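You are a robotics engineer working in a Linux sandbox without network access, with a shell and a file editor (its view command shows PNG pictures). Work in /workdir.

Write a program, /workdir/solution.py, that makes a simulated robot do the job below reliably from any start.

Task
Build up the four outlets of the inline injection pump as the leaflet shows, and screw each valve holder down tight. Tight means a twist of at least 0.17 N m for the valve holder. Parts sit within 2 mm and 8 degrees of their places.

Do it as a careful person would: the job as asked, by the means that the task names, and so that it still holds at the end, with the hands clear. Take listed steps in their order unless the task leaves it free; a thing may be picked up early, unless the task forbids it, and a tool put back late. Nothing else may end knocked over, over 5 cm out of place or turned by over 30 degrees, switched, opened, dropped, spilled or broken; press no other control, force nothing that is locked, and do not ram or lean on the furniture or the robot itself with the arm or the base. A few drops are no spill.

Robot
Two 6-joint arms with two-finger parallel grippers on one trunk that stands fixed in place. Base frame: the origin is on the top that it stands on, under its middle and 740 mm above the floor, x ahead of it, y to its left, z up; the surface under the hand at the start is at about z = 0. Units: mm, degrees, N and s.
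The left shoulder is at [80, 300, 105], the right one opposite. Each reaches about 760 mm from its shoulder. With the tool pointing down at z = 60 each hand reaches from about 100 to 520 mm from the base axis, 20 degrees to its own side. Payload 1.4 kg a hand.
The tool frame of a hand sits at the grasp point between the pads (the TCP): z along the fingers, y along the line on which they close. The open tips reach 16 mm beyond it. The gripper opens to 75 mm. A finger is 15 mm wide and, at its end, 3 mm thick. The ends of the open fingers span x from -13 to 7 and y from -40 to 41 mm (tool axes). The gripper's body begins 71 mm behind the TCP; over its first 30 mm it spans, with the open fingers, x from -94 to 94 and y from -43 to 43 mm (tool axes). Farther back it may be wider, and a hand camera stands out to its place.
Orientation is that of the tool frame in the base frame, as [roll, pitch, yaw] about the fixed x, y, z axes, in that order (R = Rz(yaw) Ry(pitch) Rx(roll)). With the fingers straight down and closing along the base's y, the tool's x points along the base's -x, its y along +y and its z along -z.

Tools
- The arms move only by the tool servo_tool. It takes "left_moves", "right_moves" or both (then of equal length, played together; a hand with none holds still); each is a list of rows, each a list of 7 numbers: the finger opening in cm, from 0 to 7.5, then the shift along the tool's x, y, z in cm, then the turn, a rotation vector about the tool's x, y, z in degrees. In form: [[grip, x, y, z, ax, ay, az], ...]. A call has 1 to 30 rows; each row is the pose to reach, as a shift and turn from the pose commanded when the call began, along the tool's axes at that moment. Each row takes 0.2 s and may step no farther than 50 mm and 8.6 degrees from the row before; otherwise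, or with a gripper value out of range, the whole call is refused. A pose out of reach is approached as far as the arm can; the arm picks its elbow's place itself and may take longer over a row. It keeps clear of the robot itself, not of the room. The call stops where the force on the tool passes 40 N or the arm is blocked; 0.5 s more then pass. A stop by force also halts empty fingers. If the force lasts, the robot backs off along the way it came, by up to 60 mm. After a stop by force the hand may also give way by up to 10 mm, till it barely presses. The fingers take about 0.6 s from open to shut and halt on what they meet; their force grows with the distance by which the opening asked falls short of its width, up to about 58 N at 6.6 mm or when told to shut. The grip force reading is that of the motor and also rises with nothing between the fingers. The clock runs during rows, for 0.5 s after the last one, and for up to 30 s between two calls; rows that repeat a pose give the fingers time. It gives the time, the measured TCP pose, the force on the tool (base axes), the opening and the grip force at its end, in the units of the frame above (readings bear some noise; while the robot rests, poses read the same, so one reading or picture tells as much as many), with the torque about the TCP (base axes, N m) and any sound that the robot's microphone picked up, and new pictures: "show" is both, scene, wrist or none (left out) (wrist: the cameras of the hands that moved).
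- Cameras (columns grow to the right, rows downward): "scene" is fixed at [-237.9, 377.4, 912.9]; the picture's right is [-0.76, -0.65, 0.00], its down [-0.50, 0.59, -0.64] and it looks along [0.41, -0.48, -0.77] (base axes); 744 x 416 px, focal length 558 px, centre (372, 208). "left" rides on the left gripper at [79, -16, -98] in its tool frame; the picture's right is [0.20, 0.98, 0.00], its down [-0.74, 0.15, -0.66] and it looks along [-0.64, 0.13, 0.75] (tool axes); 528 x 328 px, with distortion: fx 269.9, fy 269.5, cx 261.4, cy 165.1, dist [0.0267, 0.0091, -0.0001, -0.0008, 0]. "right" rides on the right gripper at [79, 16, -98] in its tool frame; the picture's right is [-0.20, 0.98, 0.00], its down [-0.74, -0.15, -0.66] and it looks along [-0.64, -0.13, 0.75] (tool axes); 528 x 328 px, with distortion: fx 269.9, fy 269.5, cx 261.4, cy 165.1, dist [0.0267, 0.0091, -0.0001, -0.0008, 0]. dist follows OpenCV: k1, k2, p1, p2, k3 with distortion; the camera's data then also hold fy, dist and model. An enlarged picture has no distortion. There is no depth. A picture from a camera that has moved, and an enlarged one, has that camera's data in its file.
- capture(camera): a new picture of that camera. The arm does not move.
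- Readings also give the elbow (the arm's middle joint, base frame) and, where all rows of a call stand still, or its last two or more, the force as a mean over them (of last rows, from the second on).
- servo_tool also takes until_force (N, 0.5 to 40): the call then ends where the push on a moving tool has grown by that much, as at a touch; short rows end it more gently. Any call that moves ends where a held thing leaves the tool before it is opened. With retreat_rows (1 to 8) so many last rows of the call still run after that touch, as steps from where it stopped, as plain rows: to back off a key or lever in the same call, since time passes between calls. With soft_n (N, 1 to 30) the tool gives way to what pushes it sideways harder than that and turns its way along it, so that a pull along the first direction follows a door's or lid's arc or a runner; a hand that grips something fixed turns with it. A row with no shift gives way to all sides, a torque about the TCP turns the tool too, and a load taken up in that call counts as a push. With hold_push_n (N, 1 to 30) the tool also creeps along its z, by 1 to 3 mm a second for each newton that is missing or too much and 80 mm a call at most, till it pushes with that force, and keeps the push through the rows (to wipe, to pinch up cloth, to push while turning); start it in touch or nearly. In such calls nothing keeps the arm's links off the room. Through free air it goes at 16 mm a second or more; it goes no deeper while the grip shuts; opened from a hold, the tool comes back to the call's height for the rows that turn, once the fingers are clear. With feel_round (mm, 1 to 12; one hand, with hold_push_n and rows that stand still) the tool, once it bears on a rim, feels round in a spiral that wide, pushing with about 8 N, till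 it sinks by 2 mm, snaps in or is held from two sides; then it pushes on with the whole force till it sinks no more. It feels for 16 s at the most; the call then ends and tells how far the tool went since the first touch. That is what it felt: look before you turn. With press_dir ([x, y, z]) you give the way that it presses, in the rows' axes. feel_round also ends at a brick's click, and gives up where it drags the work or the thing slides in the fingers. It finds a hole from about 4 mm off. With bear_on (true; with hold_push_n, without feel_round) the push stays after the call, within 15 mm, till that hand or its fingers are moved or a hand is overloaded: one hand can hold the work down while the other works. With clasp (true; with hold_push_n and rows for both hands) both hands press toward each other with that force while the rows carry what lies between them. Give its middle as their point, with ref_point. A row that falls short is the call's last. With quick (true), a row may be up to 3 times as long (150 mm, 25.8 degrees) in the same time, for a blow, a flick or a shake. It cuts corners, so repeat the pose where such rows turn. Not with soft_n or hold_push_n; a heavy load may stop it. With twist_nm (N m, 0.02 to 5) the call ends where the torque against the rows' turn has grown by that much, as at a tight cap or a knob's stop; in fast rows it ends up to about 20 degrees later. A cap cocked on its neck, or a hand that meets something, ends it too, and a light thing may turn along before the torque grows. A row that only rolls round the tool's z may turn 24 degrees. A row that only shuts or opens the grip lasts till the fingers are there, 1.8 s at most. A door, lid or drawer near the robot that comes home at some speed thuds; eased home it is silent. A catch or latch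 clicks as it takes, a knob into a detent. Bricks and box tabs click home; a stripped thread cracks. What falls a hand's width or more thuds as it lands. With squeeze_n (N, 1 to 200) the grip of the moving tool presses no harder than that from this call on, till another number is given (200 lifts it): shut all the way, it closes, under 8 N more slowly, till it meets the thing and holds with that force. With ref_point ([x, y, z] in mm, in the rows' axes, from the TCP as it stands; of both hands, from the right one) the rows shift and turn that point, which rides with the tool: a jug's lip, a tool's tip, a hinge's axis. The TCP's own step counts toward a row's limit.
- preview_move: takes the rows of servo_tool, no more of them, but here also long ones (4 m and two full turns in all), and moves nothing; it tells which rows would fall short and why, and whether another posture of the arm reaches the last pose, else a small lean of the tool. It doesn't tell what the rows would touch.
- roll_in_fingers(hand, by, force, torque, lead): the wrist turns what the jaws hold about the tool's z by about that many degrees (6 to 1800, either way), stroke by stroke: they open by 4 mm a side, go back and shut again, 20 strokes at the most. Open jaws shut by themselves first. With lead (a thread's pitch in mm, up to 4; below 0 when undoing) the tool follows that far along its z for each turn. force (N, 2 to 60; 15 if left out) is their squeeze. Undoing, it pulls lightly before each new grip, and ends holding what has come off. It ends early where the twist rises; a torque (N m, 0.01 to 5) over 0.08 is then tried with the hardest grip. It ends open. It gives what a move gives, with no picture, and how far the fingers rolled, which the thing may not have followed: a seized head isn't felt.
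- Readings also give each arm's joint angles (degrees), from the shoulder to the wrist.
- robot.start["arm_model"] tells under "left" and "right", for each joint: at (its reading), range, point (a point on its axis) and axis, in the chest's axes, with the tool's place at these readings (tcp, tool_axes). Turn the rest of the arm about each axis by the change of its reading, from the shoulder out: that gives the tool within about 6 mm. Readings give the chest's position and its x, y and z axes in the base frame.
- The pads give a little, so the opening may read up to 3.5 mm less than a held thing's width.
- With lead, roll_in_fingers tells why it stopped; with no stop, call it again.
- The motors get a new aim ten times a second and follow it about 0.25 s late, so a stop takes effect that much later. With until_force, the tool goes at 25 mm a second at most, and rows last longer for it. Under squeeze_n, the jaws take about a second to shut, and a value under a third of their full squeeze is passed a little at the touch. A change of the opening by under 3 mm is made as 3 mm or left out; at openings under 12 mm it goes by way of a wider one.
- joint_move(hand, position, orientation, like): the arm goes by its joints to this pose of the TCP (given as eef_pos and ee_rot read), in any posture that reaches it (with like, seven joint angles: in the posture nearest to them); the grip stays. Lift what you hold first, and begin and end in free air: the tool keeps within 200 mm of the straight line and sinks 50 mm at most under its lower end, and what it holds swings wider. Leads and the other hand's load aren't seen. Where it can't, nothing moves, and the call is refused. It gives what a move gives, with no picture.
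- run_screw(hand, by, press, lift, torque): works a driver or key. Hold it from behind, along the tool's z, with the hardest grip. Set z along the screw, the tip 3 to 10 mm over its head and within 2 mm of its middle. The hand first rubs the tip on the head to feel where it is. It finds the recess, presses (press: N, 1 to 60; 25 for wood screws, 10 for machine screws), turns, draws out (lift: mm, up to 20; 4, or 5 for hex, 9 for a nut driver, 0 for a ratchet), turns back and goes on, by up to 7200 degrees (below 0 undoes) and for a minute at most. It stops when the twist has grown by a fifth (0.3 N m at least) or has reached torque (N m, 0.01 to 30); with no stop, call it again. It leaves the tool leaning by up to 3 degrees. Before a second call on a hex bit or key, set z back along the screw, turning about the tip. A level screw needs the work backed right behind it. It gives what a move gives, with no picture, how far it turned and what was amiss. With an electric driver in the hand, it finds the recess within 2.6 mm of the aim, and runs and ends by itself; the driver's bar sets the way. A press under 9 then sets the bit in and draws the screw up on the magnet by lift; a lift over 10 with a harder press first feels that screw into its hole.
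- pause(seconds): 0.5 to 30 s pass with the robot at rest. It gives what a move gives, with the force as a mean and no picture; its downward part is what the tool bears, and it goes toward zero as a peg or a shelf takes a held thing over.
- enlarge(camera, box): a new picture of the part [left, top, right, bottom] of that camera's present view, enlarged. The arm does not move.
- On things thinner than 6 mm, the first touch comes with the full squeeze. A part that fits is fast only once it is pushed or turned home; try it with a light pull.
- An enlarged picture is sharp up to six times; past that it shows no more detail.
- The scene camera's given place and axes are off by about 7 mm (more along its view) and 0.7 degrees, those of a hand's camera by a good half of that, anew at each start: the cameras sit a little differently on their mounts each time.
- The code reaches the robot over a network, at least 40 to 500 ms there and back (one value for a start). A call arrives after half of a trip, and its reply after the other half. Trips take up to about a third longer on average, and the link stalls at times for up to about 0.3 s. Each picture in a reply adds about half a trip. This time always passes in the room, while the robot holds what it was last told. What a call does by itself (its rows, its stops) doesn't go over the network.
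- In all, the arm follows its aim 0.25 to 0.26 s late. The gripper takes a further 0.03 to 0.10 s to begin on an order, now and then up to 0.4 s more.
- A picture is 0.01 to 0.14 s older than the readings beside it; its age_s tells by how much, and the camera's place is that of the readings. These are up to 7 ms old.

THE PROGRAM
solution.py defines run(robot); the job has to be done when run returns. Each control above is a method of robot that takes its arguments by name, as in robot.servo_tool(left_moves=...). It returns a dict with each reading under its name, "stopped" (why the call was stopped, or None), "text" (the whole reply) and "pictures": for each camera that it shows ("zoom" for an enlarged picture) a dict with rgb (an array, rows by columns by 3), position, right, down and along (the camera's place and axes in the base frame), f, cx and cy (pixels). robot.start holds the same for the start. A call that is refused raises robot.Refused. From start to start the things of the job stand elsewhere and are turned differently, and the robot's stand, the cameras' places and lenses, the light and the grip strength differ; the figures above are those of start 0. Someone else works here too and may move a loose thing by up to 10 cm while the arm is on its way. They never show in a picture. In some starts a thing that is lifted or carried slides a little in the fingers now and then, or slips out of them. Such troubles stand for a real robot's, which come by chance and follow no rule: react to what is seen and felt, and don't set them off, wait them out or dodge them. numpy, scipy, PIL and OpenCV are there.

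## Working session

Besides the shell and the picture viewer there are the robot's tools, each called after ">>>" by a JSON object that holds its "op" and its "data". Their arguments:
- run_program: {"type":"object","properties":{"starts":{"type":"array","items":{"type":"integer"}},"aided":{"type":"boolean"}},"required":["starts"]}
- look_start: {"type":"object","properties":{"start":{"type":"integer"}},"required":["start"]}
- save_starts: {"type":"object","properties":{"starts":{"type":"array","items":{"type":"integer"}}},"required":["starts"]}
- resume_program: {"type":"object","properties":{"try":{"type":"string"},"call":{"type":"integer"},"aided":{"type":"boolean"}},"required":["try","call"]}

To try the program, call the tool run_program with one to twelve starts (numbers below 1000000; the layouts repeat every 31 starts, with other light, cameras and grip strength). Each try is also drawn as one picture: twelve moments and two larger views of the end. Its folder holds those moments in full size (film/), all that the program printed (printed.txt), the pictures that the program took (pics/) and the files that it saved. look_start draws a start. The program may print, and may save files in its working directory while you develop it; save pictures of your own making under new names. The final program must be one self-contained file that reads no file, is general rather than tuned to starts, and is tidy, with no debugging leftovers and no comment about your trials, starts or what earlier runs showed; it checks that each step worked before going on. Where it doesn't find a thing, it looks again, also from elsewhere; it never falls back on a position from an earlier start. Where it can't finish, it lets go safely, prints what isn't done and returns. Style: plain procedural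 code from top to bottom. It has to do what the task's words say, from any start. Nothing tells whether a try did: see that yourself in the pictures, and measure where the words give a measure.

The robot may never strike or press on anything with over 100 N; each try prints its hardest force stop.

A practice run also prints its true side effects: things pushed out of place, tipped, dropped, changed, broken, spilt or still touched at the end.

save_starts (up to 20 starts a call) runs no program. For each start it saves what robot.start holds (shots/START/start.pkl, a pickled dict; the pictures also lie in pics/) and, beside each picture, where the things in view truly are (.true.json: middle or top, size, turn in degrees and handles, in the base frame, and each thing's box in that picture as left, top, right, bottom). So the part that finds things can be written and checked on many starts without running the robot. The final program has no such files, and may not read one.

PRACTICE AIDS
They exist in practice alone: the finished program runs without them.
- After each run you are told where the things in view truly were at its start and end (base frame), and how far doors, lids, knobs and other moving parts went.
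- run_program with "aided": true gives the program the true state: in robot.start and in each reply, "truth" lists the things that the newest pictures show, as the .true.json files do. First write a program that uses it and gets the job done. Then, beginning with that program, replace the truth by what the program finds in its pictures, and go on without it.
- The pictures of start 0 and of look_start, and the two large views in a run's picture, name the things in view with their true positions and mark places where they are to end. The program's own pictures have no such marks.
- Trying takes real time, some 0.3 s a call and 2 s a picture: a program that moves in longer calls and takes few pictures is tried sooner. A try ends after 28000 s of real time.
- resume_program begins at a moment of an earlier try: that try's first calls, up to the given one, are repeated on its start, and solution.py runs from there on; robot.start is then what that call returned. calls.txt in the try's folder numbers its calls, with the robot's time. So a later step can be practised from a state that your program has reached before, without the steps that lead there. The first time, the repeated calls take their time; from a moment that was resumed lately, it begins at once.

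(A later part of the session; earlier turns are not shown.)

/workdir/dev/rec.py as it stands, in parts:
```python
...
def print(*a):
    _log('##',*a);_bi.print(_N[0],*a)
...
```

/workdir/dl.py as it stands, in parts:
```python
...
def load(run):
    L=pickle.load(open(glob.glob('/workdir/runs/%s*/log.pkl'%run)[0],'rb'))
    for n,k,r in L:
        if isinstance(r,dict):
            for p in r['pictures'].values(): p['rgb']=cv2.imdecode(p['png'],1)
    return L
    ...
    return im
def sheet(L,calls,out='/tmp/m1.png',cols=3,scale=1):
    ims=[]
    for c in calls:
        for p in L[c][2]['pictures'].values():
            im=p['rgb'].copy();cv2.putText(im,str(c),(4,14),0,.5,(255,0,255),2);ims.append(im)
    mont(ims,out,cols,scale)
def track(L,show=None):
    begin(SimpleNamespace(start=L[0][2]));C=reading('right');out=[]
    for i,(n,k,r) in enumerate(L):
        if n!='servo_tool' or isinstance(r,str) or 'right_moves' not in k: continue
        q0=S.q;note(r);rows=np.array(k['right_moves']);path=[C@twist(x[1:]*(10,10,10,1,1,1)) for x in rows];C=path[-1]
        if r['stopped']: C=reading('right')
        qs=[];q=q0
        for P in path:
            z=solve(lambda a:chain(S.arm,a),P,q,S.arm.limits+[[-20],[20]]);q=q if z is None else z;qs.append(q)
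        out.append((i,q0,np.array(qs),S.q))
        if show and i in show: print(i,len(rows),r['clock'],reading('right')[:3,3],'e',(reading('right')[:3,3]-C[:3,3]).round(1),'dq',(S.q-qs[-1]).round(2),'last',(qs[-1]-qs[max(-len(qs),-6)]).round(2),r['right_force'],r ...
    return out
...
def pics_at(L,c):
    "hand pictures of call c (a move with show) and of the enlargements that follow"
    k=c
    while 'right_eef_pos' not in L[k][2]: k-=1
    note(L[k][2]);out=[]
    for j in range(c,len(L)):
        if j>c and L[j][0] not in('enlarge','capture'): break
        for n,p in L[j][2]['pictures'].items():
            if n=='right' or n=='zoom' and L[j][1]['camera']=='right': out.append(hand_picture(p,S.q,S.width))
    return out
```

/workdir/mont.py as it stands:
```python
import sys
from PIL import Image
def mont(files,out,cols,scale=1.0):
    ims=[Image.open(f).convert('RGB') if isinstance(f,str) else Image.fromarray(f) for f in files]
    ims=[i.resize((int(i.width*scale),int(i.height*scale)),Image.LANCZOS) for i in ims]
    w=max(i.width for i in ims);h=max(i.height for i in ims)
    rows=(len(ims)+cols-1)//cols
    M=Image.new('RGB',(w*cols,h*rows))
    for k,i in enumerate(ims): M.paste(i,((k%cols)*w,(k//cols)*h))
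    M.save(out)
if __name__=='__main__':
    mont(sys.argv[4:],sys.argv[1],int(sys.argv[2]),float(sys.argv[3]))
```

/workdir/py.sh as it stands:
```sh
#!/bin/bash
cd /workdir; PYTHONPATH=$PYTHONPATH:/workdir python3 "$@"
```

View /workdir/runs/019_start0/film.png

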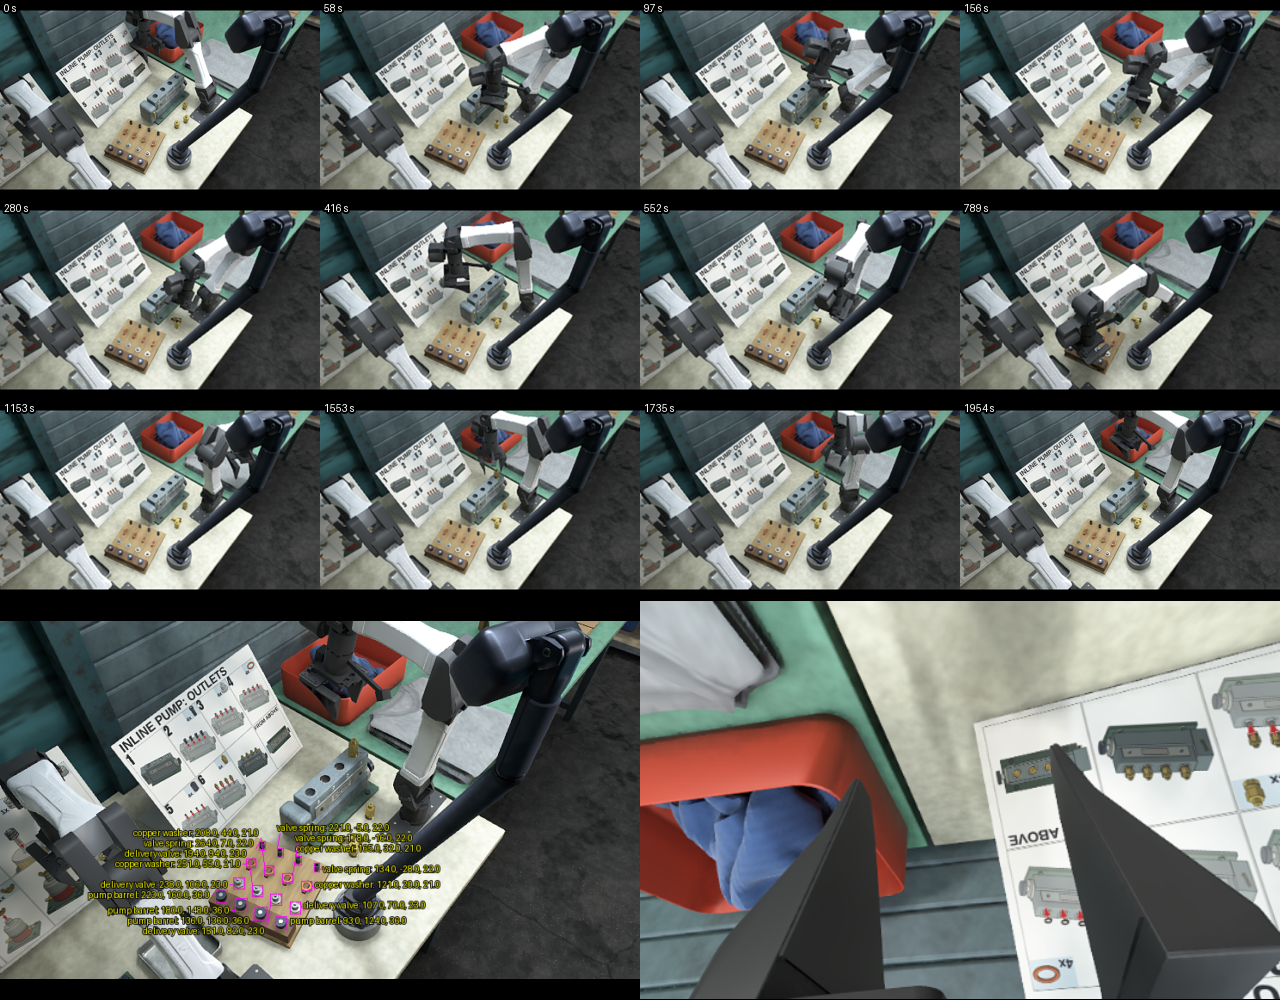

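```bash
cd /workdir && cat > /tmp/a.py <<'E'
from dl import *
ims=[]
for r in('019_start0','019_start3'):
    L=load(r)
    cs=[c for c in range(1,16) if 'right' in L[c][2]['pictures']][:10]
    for c in cs:
        im=L[c][2]['pictures']['right']['rgb'].copy();cv2.putText(im,str(c),(4,14),0,.5,(255,0,255),2);ims.append(im)
    while len(ims)%5: ims.append(np.zeros_like(ims[0]))
    for c,(n,k,x) in enumerate(L):
        if isinstance(x,dict) and x.get('stopped') and c<450: print(r,c,x['right_eef_pos'],x['right_ee_rot'],x['right_force'],x['right_elbow'],x['stopped'][:90])
mont(ims,'/tmp/m1.png',5,.72)
E
./py.sh /tmp/a.py;  sed -n 1160,1200p runs/019_start0/detail.txt | grep -v loose | cut -c1-170; grep -n "Trouble" runs/019_start0/detail.txt | head -4 | cut -c1-200
```

```text
019_start0 446 [174.8, -248.8, 168.7] [-179.6, 4.6, -121.0] [0.5, -0.1, -1.3] [-23.1, -350.0, 342.0] stopped in row 18 (right hand): the force on the tool passed its limit at 67 N (the readin
019_start0 449 [173.8, -256.2, 166.5] [-177.9, 3.2, -121.6] [-8.3, -1.6, 6.8] [-25.0, -351.0, 340.1] stopped in row 18 (right hand): the force on the tool passed its limit at 56 N (the readin
 293   searched [ -28. -628.    0.] 30 True cpu 62.7 missing ['valve holder', 'valve holder']
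 293 ck
 293 PLAN pump barrel bore 3 (234.5 -350.9 -9.2 lean 2 head 0) ('tilt', 8, 'yaw', -100, 22) cpu 1.7
 295     watch [ 1.   0.2 -0.4 -0.1 -0.  -0.3] 0.41 208 err [ -5.4   1.2 -40.7   0.2   0.   -0. ]
 298     watch [-0.4  0.7 -0.4 -0.  -0.1  0.2] 0.53 126 err [-1.4  0.7  0.5 -0.1 -0.   0.2]
 300     watch [-0.1  0.1 -0.9 -0.1 -0.4  1.5] 0.63 116 err [ 0.  -0.5  0.3  0.1 -0.2  0. ]
 302     watch [ 0.4  1.1 -0.5  0.  -0.1  0.8] 0.27 68 err [-0.1  0.  -0.5  0.9 -0.2  1.4]
 303   taken [-1.4  0.8 -0.9  0.8  0.3  2.3] 21.6
 305      locate pump 0 [ 0.2 -0.4  0.3  0.1  0.  -0.2] 0.15 282
 305      locate pump 8 [-0.4  0.6  2.  -0.3 -1.1 -0.8] 0.72 227
 307     foot [ 0.6 -0.6  1.9] held [-0.5 -0.   0.6  0.3 -1.2  0.1] 0.24 [1.2, -0.8, -0.9] 21.6
 309     foot [ 0.3 -0.6  2.2] held [-0.5 -0.   0.6  0.2 -1.   0.1] 0.27 [-0.3, -1.1, -1.3] 21.6
 311     foot [ 0.1  0.6 -2.9] held [-0.3 -0.   0.4  0.5 -0.8  0. ] 0.24 [0.2, 0.6, -0.6] 21.6
 313      locate pump 0 [ 0.9  0.3  2.6  0.2  0.2 -0.1] 0.72 300
 313     foot [ -0.8   0.6 -11.7] held [ 0.1 -0.2  0.   0.6  0.   0. ] 0.27 [-1.2, -0.9, 23.7] 21.3
 315     foot [ -0.5  -0.1 -19.4] held [ 0.  -0.1 -0.2  0.4 -1.2 -0. ] 0.0 [0.2, -1.6, 24.9] 21.6
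 317     foot [ -0.4   0.3 -23.5] held [-0.  -0.1 -0.1  0.2  0.7  0. ] 0.08 [-0.4, -0.9, 33.4] 21.6
 320      locate pump 0 [-1.6  0.1 -2.3 -0.1 -0.1  0.1] 0.75 311
 320     foot [ -0.   -0.  -23.7] held [ 0.1  0.1 -0.2  0.8 -0.3 -0. ] 0.07 [0.8, -1.3, 19.1] 21.6
 322     foot [ -0.1   0.  -23.8] held [-0.2  0.2 -0.2  0.5  1.  -0. ] 0.06 [1.3, -0.6, 24.2] 21.6
 325      locate pump 0 [-1.2 -0.6 -2.7 -0.1 -0.3  0.3] 0.77 308
 325     foot [  0.   -0.8 -23.8] held [-0.5  0.3  0.2  0.3  0.3  0. ] 0.03 [1.3, 0.7, 10.0] 21.6
 327     foot [  0.2  -0.5 -22.3] held [-0.1  0.1  0.  -0.  -0.7 -0. ] 0.05 [0.2, -0.1, -2.2] 21.6
 329     foot [  0.2  -0.4 -23.7] held [-0.   0.2 -0.   0.9 -0.2 -0. ] 0.07 [0.5, 0.2, 10.4] 21.6
 332     foot [  1.    1.2 -20.1] held [-0.1  0.1  0.1  0.3  0.5 -0. ] 0.01 [0.9, -0.4, -0.5] 21.6
 334     foot [ -0.1  -0.2 -20.4] held [-0.   0.2 -0.   0.7  0.2 -0. ] 0.03 [-0.5, -0.1, -1.2] 21.6
 336     foot [ -0.   -0.9 -23.6] held [-0.1 -0.  -0.3  0.3  0.4 -0. ] 0.04 [1.7, -0.3, 9.4] 21.6
 339     foot [ -0.9   0.1 -20. ] held [-0.2 -0.   0.  -0.2  0.7  0. ] 0.01 [-0.4, 0.0, -0.7] 21.6
 341     foot [  0.   -0.8 -23.7] held [-0.1  0.2 -0.2  0.4  1.1  0. ] 0.02 [0.6, 0.5, 8.7] 21.6
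 344     foot [  0.1   0.1 -20.4] held [-0.3  0.1  0.1  0.8 -0.1  0. ] 0.04 [0.1, 0.1, -0.6] 21.6
 346     foot [  0.4  -0.3 -19.5] held [-0.2  0.1 -0.1  0.4  0.2 -0. ] 0.03 [0.0, 0.8, 0.5] 21.6
 348     foot [ -0.6  -0.3 -23.8] held [-0.3  0.2 -0.3  0.2  1.   0. ] 0.08 [0.9, 1.4, 8.7] 21.6
 351     foot [  1.3  -1.2 -19.6] held [-0.4  0.3 -0.2  0.4  0.1  0. ] 0.08 [0.7, 0.7, 0.4] 21.6
 353     foot [ -0.6  -0.9 -20. ] held [-0.2  0.1 -0.4  0.5  1.5 -0. ] 0.06 [0.7, -0.8, -0.1] 21.6
 355     foot [ -0.5  -0.9 -23.8] held [-0.5  0.2 -0.1 -0.1  1.2  0. ] 0.05 [1.8, 0.5, 8.7] 21.6
 358     foot [ -0.1   1.  -20.1] held [-0.3  0.1 -0.   0.4  1.5  0. ] 0.07 [-0.2, -0.3, -0.8] 21.6
 360     foot [  0.7   0.5 -19.4] held [-0.2  0.  -0.3  0.2  1.2  0. ] 0.08 [-0.8, 0.0, 0.2] 21.6
 362     foot [ -0.5  -0.3 -23.6] held [-0.4  0.   0.   0.9  0.1 -0. ] 0.04 [1.4, 0.6, 10.2] 21.6
 365     foot [  1.    3.6 -19.9] held [-0.3  0.1  0.   0.7  0.8  0. ] 0.05 [-0.5, -0.5, -0.7] 21.6
 367     foot [  0.8   1.7 -20.5] held [-0.3  0.   0.1  0.5  1.3 -0. ] 0.04 [-0.9, -0.4, -2.0] 21.6
 369     foot [ -0.9  -0.4 -24.5] held [ 0.1  0.3 -0.2 -0.3  0.5 -0. ] 0.01 [0.7, 0.4, 4.0] 21.6
1208: 386 ## Trouble: a pump barrel does not sit in bore 4.
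1442: 446 ## Trouble: stopped in row 18 (right hand): the force on the tool passed its limit at 67 N (the readings are from after the stop); the commanded pose is now the measured one.
1496: 449 ## Trouble: stopped in row 18 (right hand): the force on the tool passed its limit at 56 N (the readings are from after the stop); the commanded pose is now the measured one.
1550: 452 ## Trouble: stopped in row 18 (right hand): the force on the tool passed its limit at 55 N (the readings are from after the stop); the commanded pose is now the measured one.
```

View /tmp/m1.png

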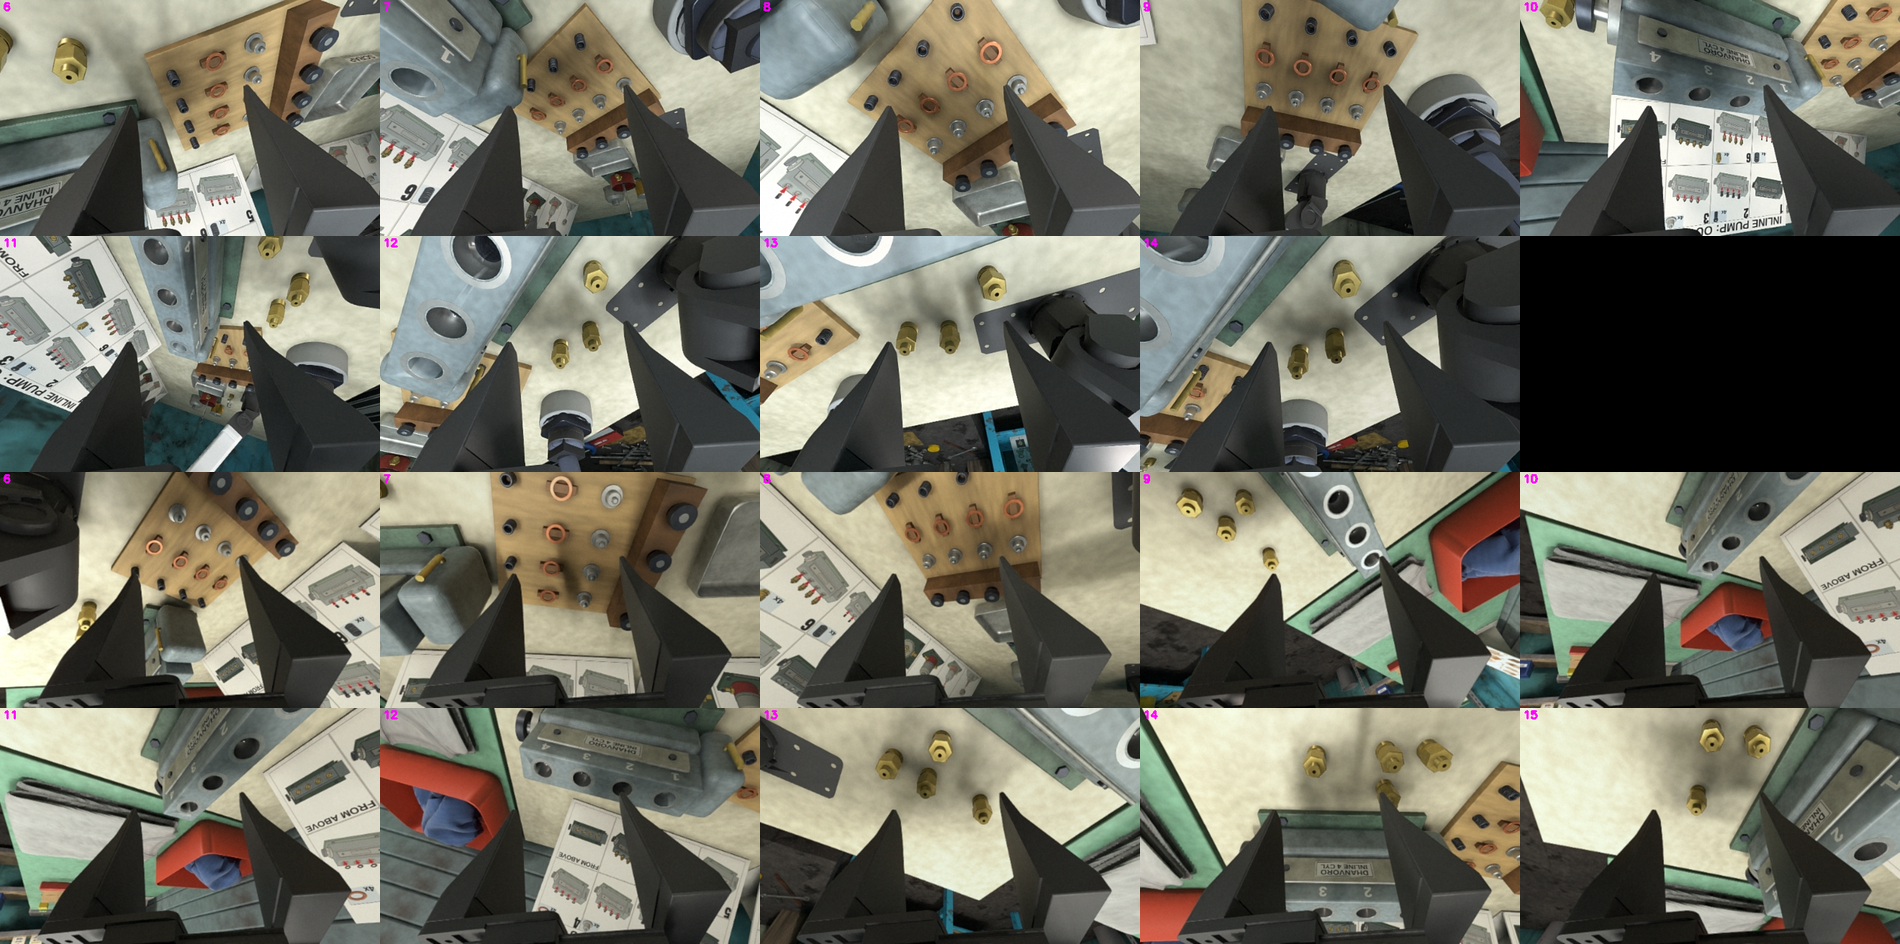

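```bash
cd /workdir; ls; wc -l src/*; cat mk.sh; cat dev/rec.py; cat dev/stop.py
```

```text
__pycache__
base.py
dev
dl.py
errm.py
kin.py
ld.py
meas.py
mk.sh
mont.py
old
pics
prof.py
pump_fit.pkl
py.sh
runs
shots
show_truth.py
solution.py
src
start0
t1.py
t2.py
t3.py
t4.py
topview.py
tray_fit.pkl
   80 src/a_geometry.py
  180 src/b_shapes.py
  163 src/c_vision.py
  108 src/d_arm.py
  193 src/e_moves.py
  169 src/f_looks.py
  175 src/g_survey.py
  132 src/h_plan.py
  248 src/i_handle.py
  153 src/j_search.py
   78 src/m_main.py
 1679 total
#!/bin/bash
# mk.sh [extra files]  -> solution.py with the practice wrapper
cd /workdir; cat src/[a-y]_*.py "$@" dev/rec.py > solution.py; python3 -m py_compile solution.py && wc -l solution.py

# ======== practice-only recording wrapper
import pickle as _pk, time as _tm, traceback as _tb, os as _os, builtins as _bi, glob as _gl
np.set_printoptions(suppress=True,linewidth=200)
_LOG=[];_N=[0];_OUT=[None];_HOOK=globals().get('_HOOK',[]);_RESUME=globals().get('_RESUME')
def _log(*a):
    if _OUT[0] is None: _OUT[0]=open('detail.txt','w')
    _bi.print('%4d'%_N[0],*a,file=_OUT[0],flush=True)
def print(*a):
    _log('##',*a);_bi.print(_N[0],*a)
def _pack(r):
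    d=dict(r);d['pictures']={c:{**{k:v for k,v in p.items() if k!='rgb'},'png':cv2.imencode('.png',np.asarray(p['rgb']),[16,1])[1]} for c,p in r.get('pictures',{}).items()};return d
class _Rec:
    def __init__(s,r): s.r=r;s.start=r.start;s.Refused=r.Refused;_LOG.extend([('skip',{},'')]*_N[0]);_LOG.append(('start',{},_pack(r.start)))
    def __getattr__(s,n):
        f=getattr(s.r,n)
        def g(**k):
            for h in _HOOK: k=h(n,k) or k
            try: r=f(**k)
            except s.Refused as e: _log('REFUSED',n,e);raise
            _LOG.append((n,k,_pack(r)));_N[0]+=1
            if r.get('stopped'): _log('   [stopped: %s]'%r['stopped'])
            if n=='servo_tool' and any(w in r['text'] for w in('thud','crack','click')): _log('   [sound]',[l for l in r['text'].split(chr(10)) if any(w in l for w in('thud','crack','click'))])
            return r
        return g
def _ps(T): return '(%.1f %.1f %.1f lean %.0f head %.0f)'%(*T[:3,3],lean_of(T),np.degrees(np.arctan2(T[1,2],T[0,2])) if lean_of(T)>2 else yaw_of(T))
_ST=[]
def _trace(name,before=None,after=None):
    f=globals()[name]
    def g(*a,**k):
        if before: before(*a,**k)
        _ST.append(name);t=_tm.process_time()
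        try: r=f(*a,**k)
        finally: _ST.pop()
        if after: after(r,_tm.process_time()-t,*a,**k)
        return r
    globals()[name]=g
def _tilt(h): return round(np.degrees(np.arctan2(h[0,2],-h[2,2])))
def _traces():
    _trace('advance',lambda:_save('%d'%_N[0]))
    _trace('recover',lambda p:(setattr(S,'_at',p),_save('%d'%_N[0]),delattr(S,'_at'),_log('RECOVER',p.round())))
    _trace('survey',None,lambda r,t:_log('survey',S.cal.round(1),_ps(S.pump.pose),_ps(S.board.pose),'cpu %.0f'%t))
    _trace('plan',None,lambda r,t,p,i:_log('PLAN',p.kind.name,'bore',i,_ps(pose_of(p)),r and('tilt',_tilt(r[1]),'yaw',round(yaw_of(r[0])),r[2]),'cpu %.1f'%t))
    _trace('locate',None,lambda r,t,pics,a,w=0:(not r.good or w or norm(r.x[:3])>2) and 'register' not in _ST and 'locate_nearer' not in _ST and _log('     locate',a.name,w,r.x.round(1),round(r.score,2),r.count))
    _trace('refit',None,lambda r,t,pics,p,*a:_ST and _ST[-1] in('watch','sits','examine') and _log('   ',_ST[-1],r.x.round(1),round(r.score,2),r.count,*(('err',untwist(inv(S._goal())@tool()).round(1)) if _ST[-1]=='watch' else())))
    _trace('watch');_trace('register');_trace('locate_nearer')
    _trace('take',lambda p,turn,hold,w:setattr(S,'_goal',lambda:pose_of(p)@turn@hold),lambda r,t,p,turn,hold,w:_log('  taken',untwist(hold@inv(S.hold)).round(1),S.width))
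    _trace('fit',None,lambda r,t,*a:_ST and _ST[-1]=='check_hold' and a[4][0]<1 and setattr(S,'_h',(r.x.round(1),round(r.score,2))))
    _trace('check_hold',lambda p:setattr(S,'_old',S.hold),lambda r,t,p:S._old is not S.hold and _log('    HOLD CHANGED',untwist(S._old@inv(S.hold)).round(1),*S._h))
    _trace('foot_in_bore',None,lambda r,t,i:_log('    foot',r.round(1),'held',*S._h,S.reply[S.arm.hand+'_force'],S.width))
    _trace('sits',None,lambda r,t,p,i:_log('  SITS' if r else '  NOT SITTING',p.kind.name,i,'clock',S.reply['clock']))
    _trace('tap',lambda *a:print('tap'))
    _trace('set_aside',lambda:print('set aside',S.held.kind.name,_tilt(S.hold)))
    _trace('turn_holder',None,lambda r,t,i,h,z,a,**k:_log('    turn',round(a),np.round(r,1),'Mz',twist_felt(),S.reply[S.arm.hand+'_force'],S.width))
    _trace('watch_holder',None,lambda r,t,*a,**k:_log('   holder',np.round(r,1)))
    _trace('screw',None,lambda r,t,p:_log('  TIGHT',p.bore,S.reply['clock']))
    _trace('fit_loose',None,lambda r,t,pics,p,T:_log('      loose',p.kind.name,_ps(T),'->',_ps(r.pose),round(r.score,2),r.count))
    _trace('examine',lambda p,T:_log('  examine',p.kind.name,_ps(T)),lambda r,t,p,T:print('examined',p.kind.name,r and _ps(pose_of(p))))
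    _trace('search',None,lambda r,t,pics,c,w:_log('  searched',c.round(),len(pics),w,'cpu %.1f'%t,'missing',[p.kind.name for p in missing()]))
_run=run
def run(robot):
    t=_tm.time();_traces()
    try:
        if _RESUME:
            _N[0]=_RESUME[1];_restore(_Rec(robot),*_RESUME)
            if '_resumed' in globals(): _resumed()
            else:
                if hasattr(S,'_at'):
                    try: recover(vars(S).pop('_at'))
                    except RuntimeError as e: print('Trouble',e)
                build();withdraw()
        else: _run(_Rec(robot))
    except BaseException: print(_tb.format_exc()[-900:])
    print('clock',S.reply['clock'],'pics',sum(len(r['pictures']) for _,_,r in _LOG if isinstance(r,dict)),'real s',round(_tm.time()-t),'cpu',round(_tm.process_time()))
    _pk.dump(_LOG,open('log.pkl','wb'))
_NAMES=('PUMP','BOARD','BARREL','VALVE','WASHER','SPRING','HOLDER')
class _P(_pk.Pickler):
    def persistent_id(s,o):
        if o is getattr(S,'robot',None): return 'robot'
        if isinstance(o,SimpleNamespace):
            for n in _NAMES:
                if o is globals()[n]: return n
            for i,k in enumerate(KINDS):
                if o is k: return 'K%d'%i
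class _U(_pk.Unpickler):
    def persistent_load(s,n): return None if n=='robot' else KINDS[int(n[1])] if n[0]=='K' else globals()[n]
def _save(name):
    _P(open('ck_%s.pkl'%name,'wb')).dump({**vars(S),'reply':None,'_goal':None,'_n':_N[0]});_log('ck')
def _restore(robot,run,name):
    d=_U(open(_gl.glob('/workdir/runs/%s*/ck_%s.pkl'%(run,name))[0],'rb')).load();vars(S).update(d);S.robot=robot;note(robot.start)
_adv=advance;_CNT=[0]
def advance():
    _CNT[0]+=1
    return _CNT[0]<=2 and _adv()
```

```bash
cd /workdir; cat src/a_geometry.py src/b_shapes.py src/c_vision.py
```

```text
"""Build up the four outlets of the inline injection pump.

The scene camera finds the pump, the parts board and the leaflets. The hand camera fits edge models of them to
calibrate the arm, and to line up each part with its bore. Units are mm, degrees and N.
"""
import functools
from types import SimpleNamespace

import cv2
import numpy as np
from numpy.linalg import inv, norm
from scipy.spatial import ConvexHull
from scipy.spatial.transform import Rotation

S = SimpleNamespace()


def need(condition, trouble):
    if not condition:
        raise RuntimeError(trouble)


# ---------------------------------------------------------------- poses

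def pose(position=(0, 0, 0), turn=(0, 0, 0)):
    """A 4x4 pose from a position and a rotation vector."""
    T = np.eye(4)
    T[:3, :3] = cv2.Rodrigues(np.radians(np.asarray(turn, float)))[0]
    T[:3, 3] = position
    return T


def flat(x, y, z=0.0, yaw=0.0):
    return pose((x, y, z), (0, 0, yaw))


def shifted(T, dz):
    return pose((0, 0, dz)) @ T


def twist(v):
    return pose(v[:3], v[3:])


def untwist(T):
    return np.r_[T[:3, 3], Rotation.from_matrix(T[:3, :3]).as_rotvec(degrees=True)]


def apply(T, points):
    return np.asarray(points, float) @ T[:3, :3].T + T[:3, 3]


def unit(v):
    return v / (norm(v, axis=-1, keepdims=True) + 1e-12)


def yaw_of(T):
    return np.degrees(np.arctan2(T[1, 0], T[0, 0]))


def lean_of(T):
    return np.degrees(np.arccos(np.clip(T[2, 2], -1, 1)))


def level(T, z):
    """The upright pose at height z that is nearest to T."""
    return flat(T[0, 3], T[1, 3], z, yaw_of(T))


def wrap(angle, period=360.0):
    return (angle + period / 2) % period - period / 2


def from_axes(x, y, z, position):
    u, _, v = np.linalg.svd(np.c_[x, y, z].astype(float))
    T = pose(position)
    T[:3, :3] = u @ v
    return T


# ---------------------------------------------------------------- shapes
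# A shape has edges (rings, lines and rods, whose outline depends on the view), convex solids that hide things and
# stand in the hand's way, and marks: the level edges by which it is swept for.

def shape(edges, bodies, marks=None, step=2.5):
    bodies = [np.asarray(points, float) for points in bodies]
    corners = np.vstack(bodies) if bodies else np.zeros((1, 3))
    middle = (corners.min(0) + corners.max(0)) / 2
    return SimpleNamespace(edges=edges, marks=marks, step=step, corners=corners, middle=middle,
                           radius=norm(corners - middle, axis=1).max(),
                           solids=[np.unique(ConvexHull(points).equations.round(5), axis=0) for points in bodies])


def box(x0, x1, y0, y1, z0, z1):
    return [(x, y, z) for x in (x0, x1) for y in (y0, y1) for z in (z0, z1)]


def polygon(r, z, sides):
    return [(r * np.cos(a), r * np.sin(a), z) for a in np.arange(sides) * 2 * np.pi / sides]


def post(r, z0, z1, sides=20):
    return polygon(r, z0, sides) + polygon(r, z1, sides)


def ring(r, z, x=0.0, y=0.0):
    return [('ring', np.array([x, y, z], float), r)]


def line(a, b):
    return [('line', np.array(a, float), np.array(b, float))]


def rod(a, b, r, outward=None):
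    return [('rod', np.array(a, float), np.array(b, float), r, outward)]


def loop(points):
    return sum((line(a, b) for a, b in zip(points, points[1:] + points[:1])), [])


def rectangle(x0, x1, y0, y1, z):
    return loop([(x0, y0, z), (x1, y0, z), (x1, y1, z), (x0, y1, z)])


def rounded_block(x, y, z0, z1, r):
    """The top and upright edges of a block with rounded edges."""
    edges = []
    for s in (1, -1):
        edges += rod((r - x, s * (y - r), z1 - r), (x - r, s * (y - r), z1 - r), r, (0, s, 1))
        edges += rod((s * (x - r), r - y, z1 - r), (s * (x - r), y - r, z1 - r), r, (s, 0, 1))
        for t in (1, -1):
            edges += rod((s * (x - r), t * (y - r), z0), (s * (x - r), t * (y - r), z1 - r), r, (s, t, 0))
    return edges


def turned(pieces, edges=(), bodies=(), step=1.4):
    """A turned part, from the convex pieces of its profile, each a list of (radius, height), and what else it has."""
    edges = list(edges)
    for piece in pieces:
        edges += sum((ring(r, z) for r, z in piece), [])
        for (r, low), (next_r, high) in zip(piece, piece[1:]):
            if r == next_r and high - low > 2.2:
                edges += rod((0, 0, low + 0.5), (0, 0, high - 0.5), r)
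    return shape(edges, [sum((polygon(r, z, 20) for r, z in piece), []) for piece in pieces] + list(bodies), step=step)


def outline(edges, step, eye):
    """Points along the edges as seen from the eye, and the edges' directions there."""
    points, ways = [], []
    for kind, a, b, *rest in edges:
        if kind == 'ring':
            n = max(10, int(2 * np.pi * b / step))
            c, s = np.cos((np.arange(n) + 0.5) * 2 * np.pi / n), np.sin((np.arange(n) + 0.5) * 2 * np.pi / n)
            points.append(a + b * np.array([c, s, 0 * c]).T)
            ways.append(np.array([-s, c, 0 * c]).T)
            continue
        n, way = max(2, int(norm(b - a) / step / 1.5)), unit(b - a)
        along = a + np.outer((np.arange(n) + 0.5) / n, b - a)
        shifts = [np.zeros(3)]
        if kind == 'rod':
            r, outward = rest
            toward = eye - a - way * (way @ (eye - a))
            c = min(0.999, r / (norm(toward) + 1e-9))
            across = np.sqrt(1 - c * c) * np.cross(way, unit(toward))
            normals = [c * unit(toward) + s * across for s in (1, -1)]
            shifts = [r * m for m in normals if outward is None or m @ outward > 1]
        for shift in shifts:
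            points.append(along + shift)
            ways.append(np.tile(way, (n, 1)))
    return np.vstack(points), np.vstack(ways)


def hidden(points, eye, things):
    """Which points the things (pose, shape) hide from the eye."""
    out, rays = np.zeros(len(points), bool), unit(points - eye)
    for T, form in things:
        middle = apply(T, form.middle) - eye
        near = ~out & (middle @ middle - (rays @ middle) ** 2 < form.radius ** 2)
        if not near.any():
            continue
        p, e = apply(inv(T), points[near]), apply(inv(T), eye)
        hit = np.zeros(len(p), bool)
        for planes in form.solids:
            start = p @ planes[:, :3].T + planes[:, 3] + 0.06
            rate = (e - p) @ planes[:, :3].T
            t = -start / np.where(np.abs(rate) < 1e-9, 1e-9, rate)
            hit |= np.where(rate < 0, t, 0).max(1).clip(0) < np.where(rate >= 0, t, 1).min(1).clip(max=1)
        if form is PUMP:
            mouth = p + (e - p) * (-p[:, 2:] / (e[2] - p[:, 2:]))
            for u in BORES:
                hit &= ~((norm(p[:, :2] - (u, 0), axis=1) < 11.4) & (norm(mouth[:, :2] - (u, 0), axis=1) < 10.9))
        out[near] = hit
    return out


def distances(points, things):
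    """How far each point lies outside the things, or a little less."""
    best = np.full(len(points), 60.0)
    for T, form in things:
        if norm(points - apply(T, form.middle), axis=1).min() < form.radius + 60:
            p = apply(inv(T), points)
            for planes in form.solids:
                best = np.minimum(best, (p @ planes[:, :3].T + planes[:, 3]).max(1))
    return best


def fingers(width, margin):
    """The two fingers and the gripper's body in the tool frame, grown by a margin."""
    bodies = [box(-60, 12, -70, 70, -92, -62)]
    for s in (1, -1):
        for sections in ([(15.5 + margin, -6, 3.0), (-5, -22, 6.6)], [(-5, -22, 6.6), (-66, -80, 30)]):
            bodies.append([(x, s * y, z) for z, back, thick in sections for x in (6.7 + margin, back - margin)
                           for y in (width / 2 - margin, width / 2 + thick + margin)])
    return shape([], bodies)


# The fingertips' reach beyond the tool's origin, and the turn that points the fingers down.
TIP = 17.5
FLIP = pose(turn=(0, 180, 0))

# The pump's frame lies in its top face, x along the bores and away from the governor.
PUMP_TOP = 125.5
BORES = (-75.0, -25.0, 25.0, 75.0)
MOUTHS = sum((ring(11.45, 0, u) for u in BORES), [])
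PUMP = shape(
    MOUTHS + sum((ring(16.5, 0.2, u) for u in BORES), []) + rounded_block(105, 24, -58, 0, 3)
    + rectangle(-119.5, 119.5, -54.7, 54.7, -113),
    [box(-104, 104, -23, 23, -110, -0.1), box(-104, 104, -32, 32, -113, -61), box(-89, 89, -27, 0, -60, -24),
     box(-149, -105, -36, 36, -113, -15), box(100, 142, -27, 27, -113, -61), box(-119, 119, -54, 54, -126, -113.3)],
    MOUTHS * 2 + rectangle(-104, 104, -23, 23, 0) + rectangle(-147, -108, -34, 34, -15)
    + line((-110, -55, -113), (110, -55, -113)))

# The parts' frames lie at their feet, z up.
BARREL = turned([[(6.5, 0), (8, 1.5), (8, 38.6)], [(11, 38.9), (11, 46.8), (10.5, 47.3)]], ring(4, 47.4))
VALVE = turned([[(11, 0.3), (11, 3.6), (10.8, 4.3)], [(7, 4.3), (7, 15.05), (6.1, 16.35)],
                [(3, 16.35), (3, 20.9), (1.85, 22.3)]])
WASHER = turned([[(11.1, 0.4), (11.1, 1.65)]], ring(7.45, 1.75) + ring(7.45, 0.3))
SPRING = turned([[(5.75, 1.2), (5.75, 17.9)]], ring(3.75, 18.3) + ring(3.75, 0.8), step=1.0)
HOLDER = turned(
    [[(11, 0), (11, 10)], [(6, 36), (6, 47)]],
    ring(1.7, 47.1) + loop(polygon(12.7, 35.5, 6)) + loop(polygon(12.7, 17, 6))
    + sum((line(a, a[:2] + (35,)) for a in polygon(12.7, 18, 6)), []),
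    [post(12.7, 17, 35.5, 6), post(10.5, 10, 17)])

# The board's frame lies on the table under its middle; the rows of parts follow each other along x.
COLUMNS = (-67.5, -22.5, 22.5, 67.5)
BOARD = shape(
    rectangle(-100, 100, -95, 95, 11.7) + rectangle(-95, -61, -90, 90, 44)
    + sum((rectangle(15, 45, v - 4, v + 4, 20) for v in COLUMNS), []),
    [box(-95, -61, -90, 90, 0, 44), box(-99, 99, -94, 94, 0, 11.7)] + [box(15, 45, v - 4, v + 4, 11, 20) for v in COLUMNS],
    rectangle(-100, 100, -95, 95, 12) + rectangle(-95, -61, -90, 90, 44)
    + sum((ring(11, 59, -78, v) + ring(11, 16, -22, v) + ring(11, 20, 30, v) + ring(6, 26, 80, v) for v in COLUMNS), []))

TABLE = shape([], [box(-900, 900, -1200, 1200, -50, 0)])
MAST = shape([], [post(50, 0, 80), post(25, 0, 700)])
ARM_FOOT = shape([], [post(42, 0, 110), box(-40, 40, -100, 100, 0, 8)])
LEAFLETS = shape([], [[(x + 0.55 * z, y, z) for x in (0, 300) for y in (-900, 900) for z in (0, 270)]])


# ---------------------------------------------------------------- pictures

def features(rgb, blur):
    """Brightness and two colour contrasts, scaled so that their edges count about alike."""
    im = cv2.GaussianBlur(rgb.astype('f4'), (0, 0), blur)
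    log = np.log(im + 12)
    return np.dstack([np.sqrt(im.mean(2) + 10) / 5.5, 1.2 * (log[..., 0] - log[..., 2]),
                      2.5 * (log[..., 1] - log.mean(2))]).astype('f4')


def gradients(im):
    return cv2.Sobel(im, -1, 1, 0) / 8, cv2.Sobel(im, -1, 0, 1) / 8


def prepare(raw, camera=None):
    """A picture without distortion, with its gradients and its camera's pose."""
    rgb, f, centre = np.asarray(raw['rgb']), raw['f'], np.array([raw['cx'], raw['cy']]) - 0.5
    if 'dist' in raw:
        K = np.array([[f, 0, centre[0]], [0, raw['fy'], centre[1]], [0, 0, 1]])
        plain = np.array([[f, 0, centre[0]], [0, f, centre[1]], [0, 0, 1]])
        maps = cv2.initUndistortRectifyMap(K, np.array(raw['dist'], float), None, plain, rgb.shape[1::-1], cv2.CV_32FC1)
        rgb = cv2.remap(rgb, *maps, cv2.INTER_CUBIC, borderMode=cv2.BORDER_REPLICATE)
    if camera is None:
        camera = from_axes(raw['right'], raw['down'], raw['along'], raw['position'])
    im = features(rgb, 0.8)
    gx, gy = gradients(im)
    return SimpleNamespace(rgb=rgb, im=im, gx=gx, gy=gy, f=f, centre=centre, camera=camera, cover=[])


def project(pic, points):
    p = apply(inv(pic.camera), points)
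    return p[..., :2] / np.maximum(p[..., 2:], 1) * pic.f + pic.centre


def in_view(pic, points, margin=6):
    uv = project(pic, points)
    ahead = apply(inv(pic.camera), points)[..., 2] > 20
    return ahead & (uv > margin).all(-1) & (uv < np.array(pic.rgb.shape[1::-1]) - 1 - margin).all(-1)


def sample(im, uv):
    return cv2.remap(im, uv.astype('f4'), None, cv2.INTER_LINEAR)


def seen_edges(pic, things, others):
    """The things' edge points that the picture can show, with their pixels and their normals in the picture."""
    eye, points, ways = pic.camera[:3, 3], [], []
    for T, form in things:
        p, w = outline(form.edges, form.step, apply(inv(T), eye))
        points.append(apply(T, p))
        ways.append(w @ T[:3, :3].T)
    points, ways = np.vstack(points), np.vstack(ways)
    keep = in_view(pic, points)
    keep[keep] = ~hidden(points[keep], eye, things + others + pic.cover)
    return points[keep], ways[keep]


def normals_of(pic, points, ways):
    uv = project(pic, points)
    t = unit(project(pic, points + 0.1 * ways) - uv)
    return uv, np.c_[t[:, 1], -t[:, 0]]


def contrast(pic, uv, normals):
    """The strength of edges across the normals at uv (points by places by 2)."""
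    return norm(sample(pic.gx, uv) * normals[:, None, :1] + sample(pic.gy, uv) * normals[:, None, 1:], axis=2)


def nearest_edges(pic, uv, normals, reach):
    """How far along each normal the likeliest edge lies, and how clear it is."""
    steps = np.arange(-reach - 1, reach + 1.01, 0.5)
    places = uv[:, None] + normals[:, None] * steps[:, None]
    g = sum(contrast(pic, places + k * normals[:, None, ::-1] * (-1, 1), normals) for k in (-1.5, 0, 1.5)) / 3
    peaks = (g[:, 1:-1] >= g[:, :-2]) & (g[:, 1:-1] > g[:, 2:])
    merit = peaks * np.sqrt(g[:, 1:-1]) * np.exp(-0.5 * (steps[1:-1] / (0.7 * reach)) ** 2)
    i, j = np.arange(len(uv)), merit.argmax(1) + 1
    a, b, c = g[i, j - 1], g[i, j], g[i, j + 1]
    offset = steps[j] + np.clip(0.25 * (a - c) / np.minimum(a - 2 * b + c, -1e-9), -0.5, 0.5)
    return offset, (merit.max(1) > 0) * b * b / (b * b + 0.015 ** 2)


def support(pic, uv, normals):
    """From about 0 to 1 for each point: is there an edge that runs its way?"""
    across = contrast(pic, uv[:, None], normals)[:, 0] ** 2
    along = contrast(pic, uv[:, None], normals[:, ::-1] * (-1, 1))[:, 0] ** 2
    return (across - along) / (across + along + 0.02 ** 2)


def fit(pics, things, others, pivot, sigma, reaches):
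    """Move the things as one, about the pivot, till their edges lie on those in the pictures.

    sigma tells how far each of the six motions is to be expected; reaches are the search distances (mm), round by
    round. Gives the motion, what the pictures alone tell about it, and a score for the match.
    """
    prior, x = np.diag(1 / np.square(np.asarray(sigma, float))), np.zeros(6)
    motion, info, seen = np.eye(4), np.zeros((6, 6)), []
    for k, reach in enumerate(reaches):
        if k % 3 == 0:
            moved = [(motion @ T, form) for T, form in things]
            seen = [(pic, *seen_edges(pic, moved, others), inv(motion)) for pic in pics]
            seen = [entry for entry in seen if len(entry[1]) > 3]
        info, pull, frame = np.zeros((6, 6)), -prior @ x, motion @ pivot
        for pic, points, ways, back in seen:
            points = apply(motion @ back, points)
            uv, normals = normals_of(pic, points, ways)
            p = apply(inv(pic.camera), points)
            pixels = max(1.5, reach * pic.f / np.median(p[:, 2]))
            offset, weight = nearest_edges(pic, uv, normals, pixels)
            weight = weight / (1 + (3 * offset / pixels) ** 2) / max(0.6, pixels / 3) ** 2
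            g = np.c_[normals, -(normals * p[:, :2]).sum(1) / p[:, 2]] * pic.f / p[:, 2:] @ pic.camera[:3, :3].T
            J = np.c_[g @ frame[:3, :3], np.radians(np.cross(points - frame[:3, 3], g)) @ frame[:3, :3]]
            info += J.T @ (J * weight[:, None])
            pull += J.T @ (weight * offset)
        x += np.linalg.solve(info + prior, pull)
        motion = pivot @ twist(x) @ inv(pivot)
    marks = [support(pic, *normals_of(pic, apply(motion @ back, points), ways)) for pic, points, ways, back in seen]
    marks = np.concatenate(marks + [np.zeros(5)])
    return SimpleNamespace(motion=motion, x=x, info=info, score=marks.mean(), count=len(marks) - 5)


def grid(centre, half, cell, z):
    xs, ys = (centre[k] + np.arange(-round(half[k] / cell), round(half[k] / cell) + 1) * cell for k in (0, 1))
    return np.dstack(np.meshgrid(xs, ys) + (np.full((len(ys), len(xs)), z),))


def edge_field(pics, places, cell):
    """The direction of edges (as a doubled angle) over a level grid of places, as the pictures show it."""
    total, count = 0, 0
    for pic in pics:
        pixels = cell * pic.f / norm(places.mean((0, 1)) - pic.camera[:3, 3])
        gx, gy = gradients(sample(cv2.GaussianBlur(pic.im, (0, 0), max(0.3, 0.4 * pixels)), project(pic, places)))
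        field = np.dstack([(gx * gx - gy * gy).sum(2), 2 * (gx * gy).sum(2)])
        valid = cv2.erode(in_view(pic, places, 2).astype('u1'), None)[..., None]
        total = total + valid * field / ((gx * gx + gy * gy).sum(2, keepdims=True) + 0.03 ** 2)
        count = count + valid
    return cv2.GaussianBlur((total / np.maximum(count, 1)).astype('f4'), (0, 0), 0.6)


def match(field, points, ways, size):
    """How well edges through the points (in cells, within size) match the field, at each shift."""
    cells, (x, y) = np.round(points[:, :2]).astype(int).clip(-size, size) + size, unit(ways[:, :2]).T
    stamp = np.zeros((2 * size + 1, 2 * size + 1, 2), 'f4')
    np.add.at(stamp, (cells[:, 1], cells[:, 0]), np.c_[y * y - x * x, -2 * x * y])
    return cv2.matchTemplate(field, stamp, cv2.TM_CCORR)


def sweep(pics, form, centre, half, cell, yaws):
    """The upright pose within half of the centre at which the thing's marks match best."""
    points, ways = outline(form.marks, cell, np.zeros(3))
    size = int(norm(points[:, :2], axis=1).max() / cell) + 2
    layers = [(points[:, 2] == h, edge_field(pics, grid(centre, np.add(half, size * cell), cell, centre[2] + h), cell))
              for h in np.unique(points[:, 2])]
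    scores = np.array([sum(match(field, apply(turn, points[k]) / cell, apply(turn, ways[k]), size) for k, field in layers)
                       for turn in (flat(0, 0, 0, yaw) for yaw in yaws)])
    n, i, j = np.unravel_index(scores.argmax(), scores.shape)
    return flat(*(centre[:2] + (np.array([j, i]) - (np.array(scores.shape[:0:-1]) - 1) / 2) * cell), centre[2], yaws[n])


def colours(pic, points):
    """The picture's brightness and colour contrasts at the points."""
    return sample(pic.im, project(pic, points)[None])[0] if len(points) else np.zeros((0, 3))
```

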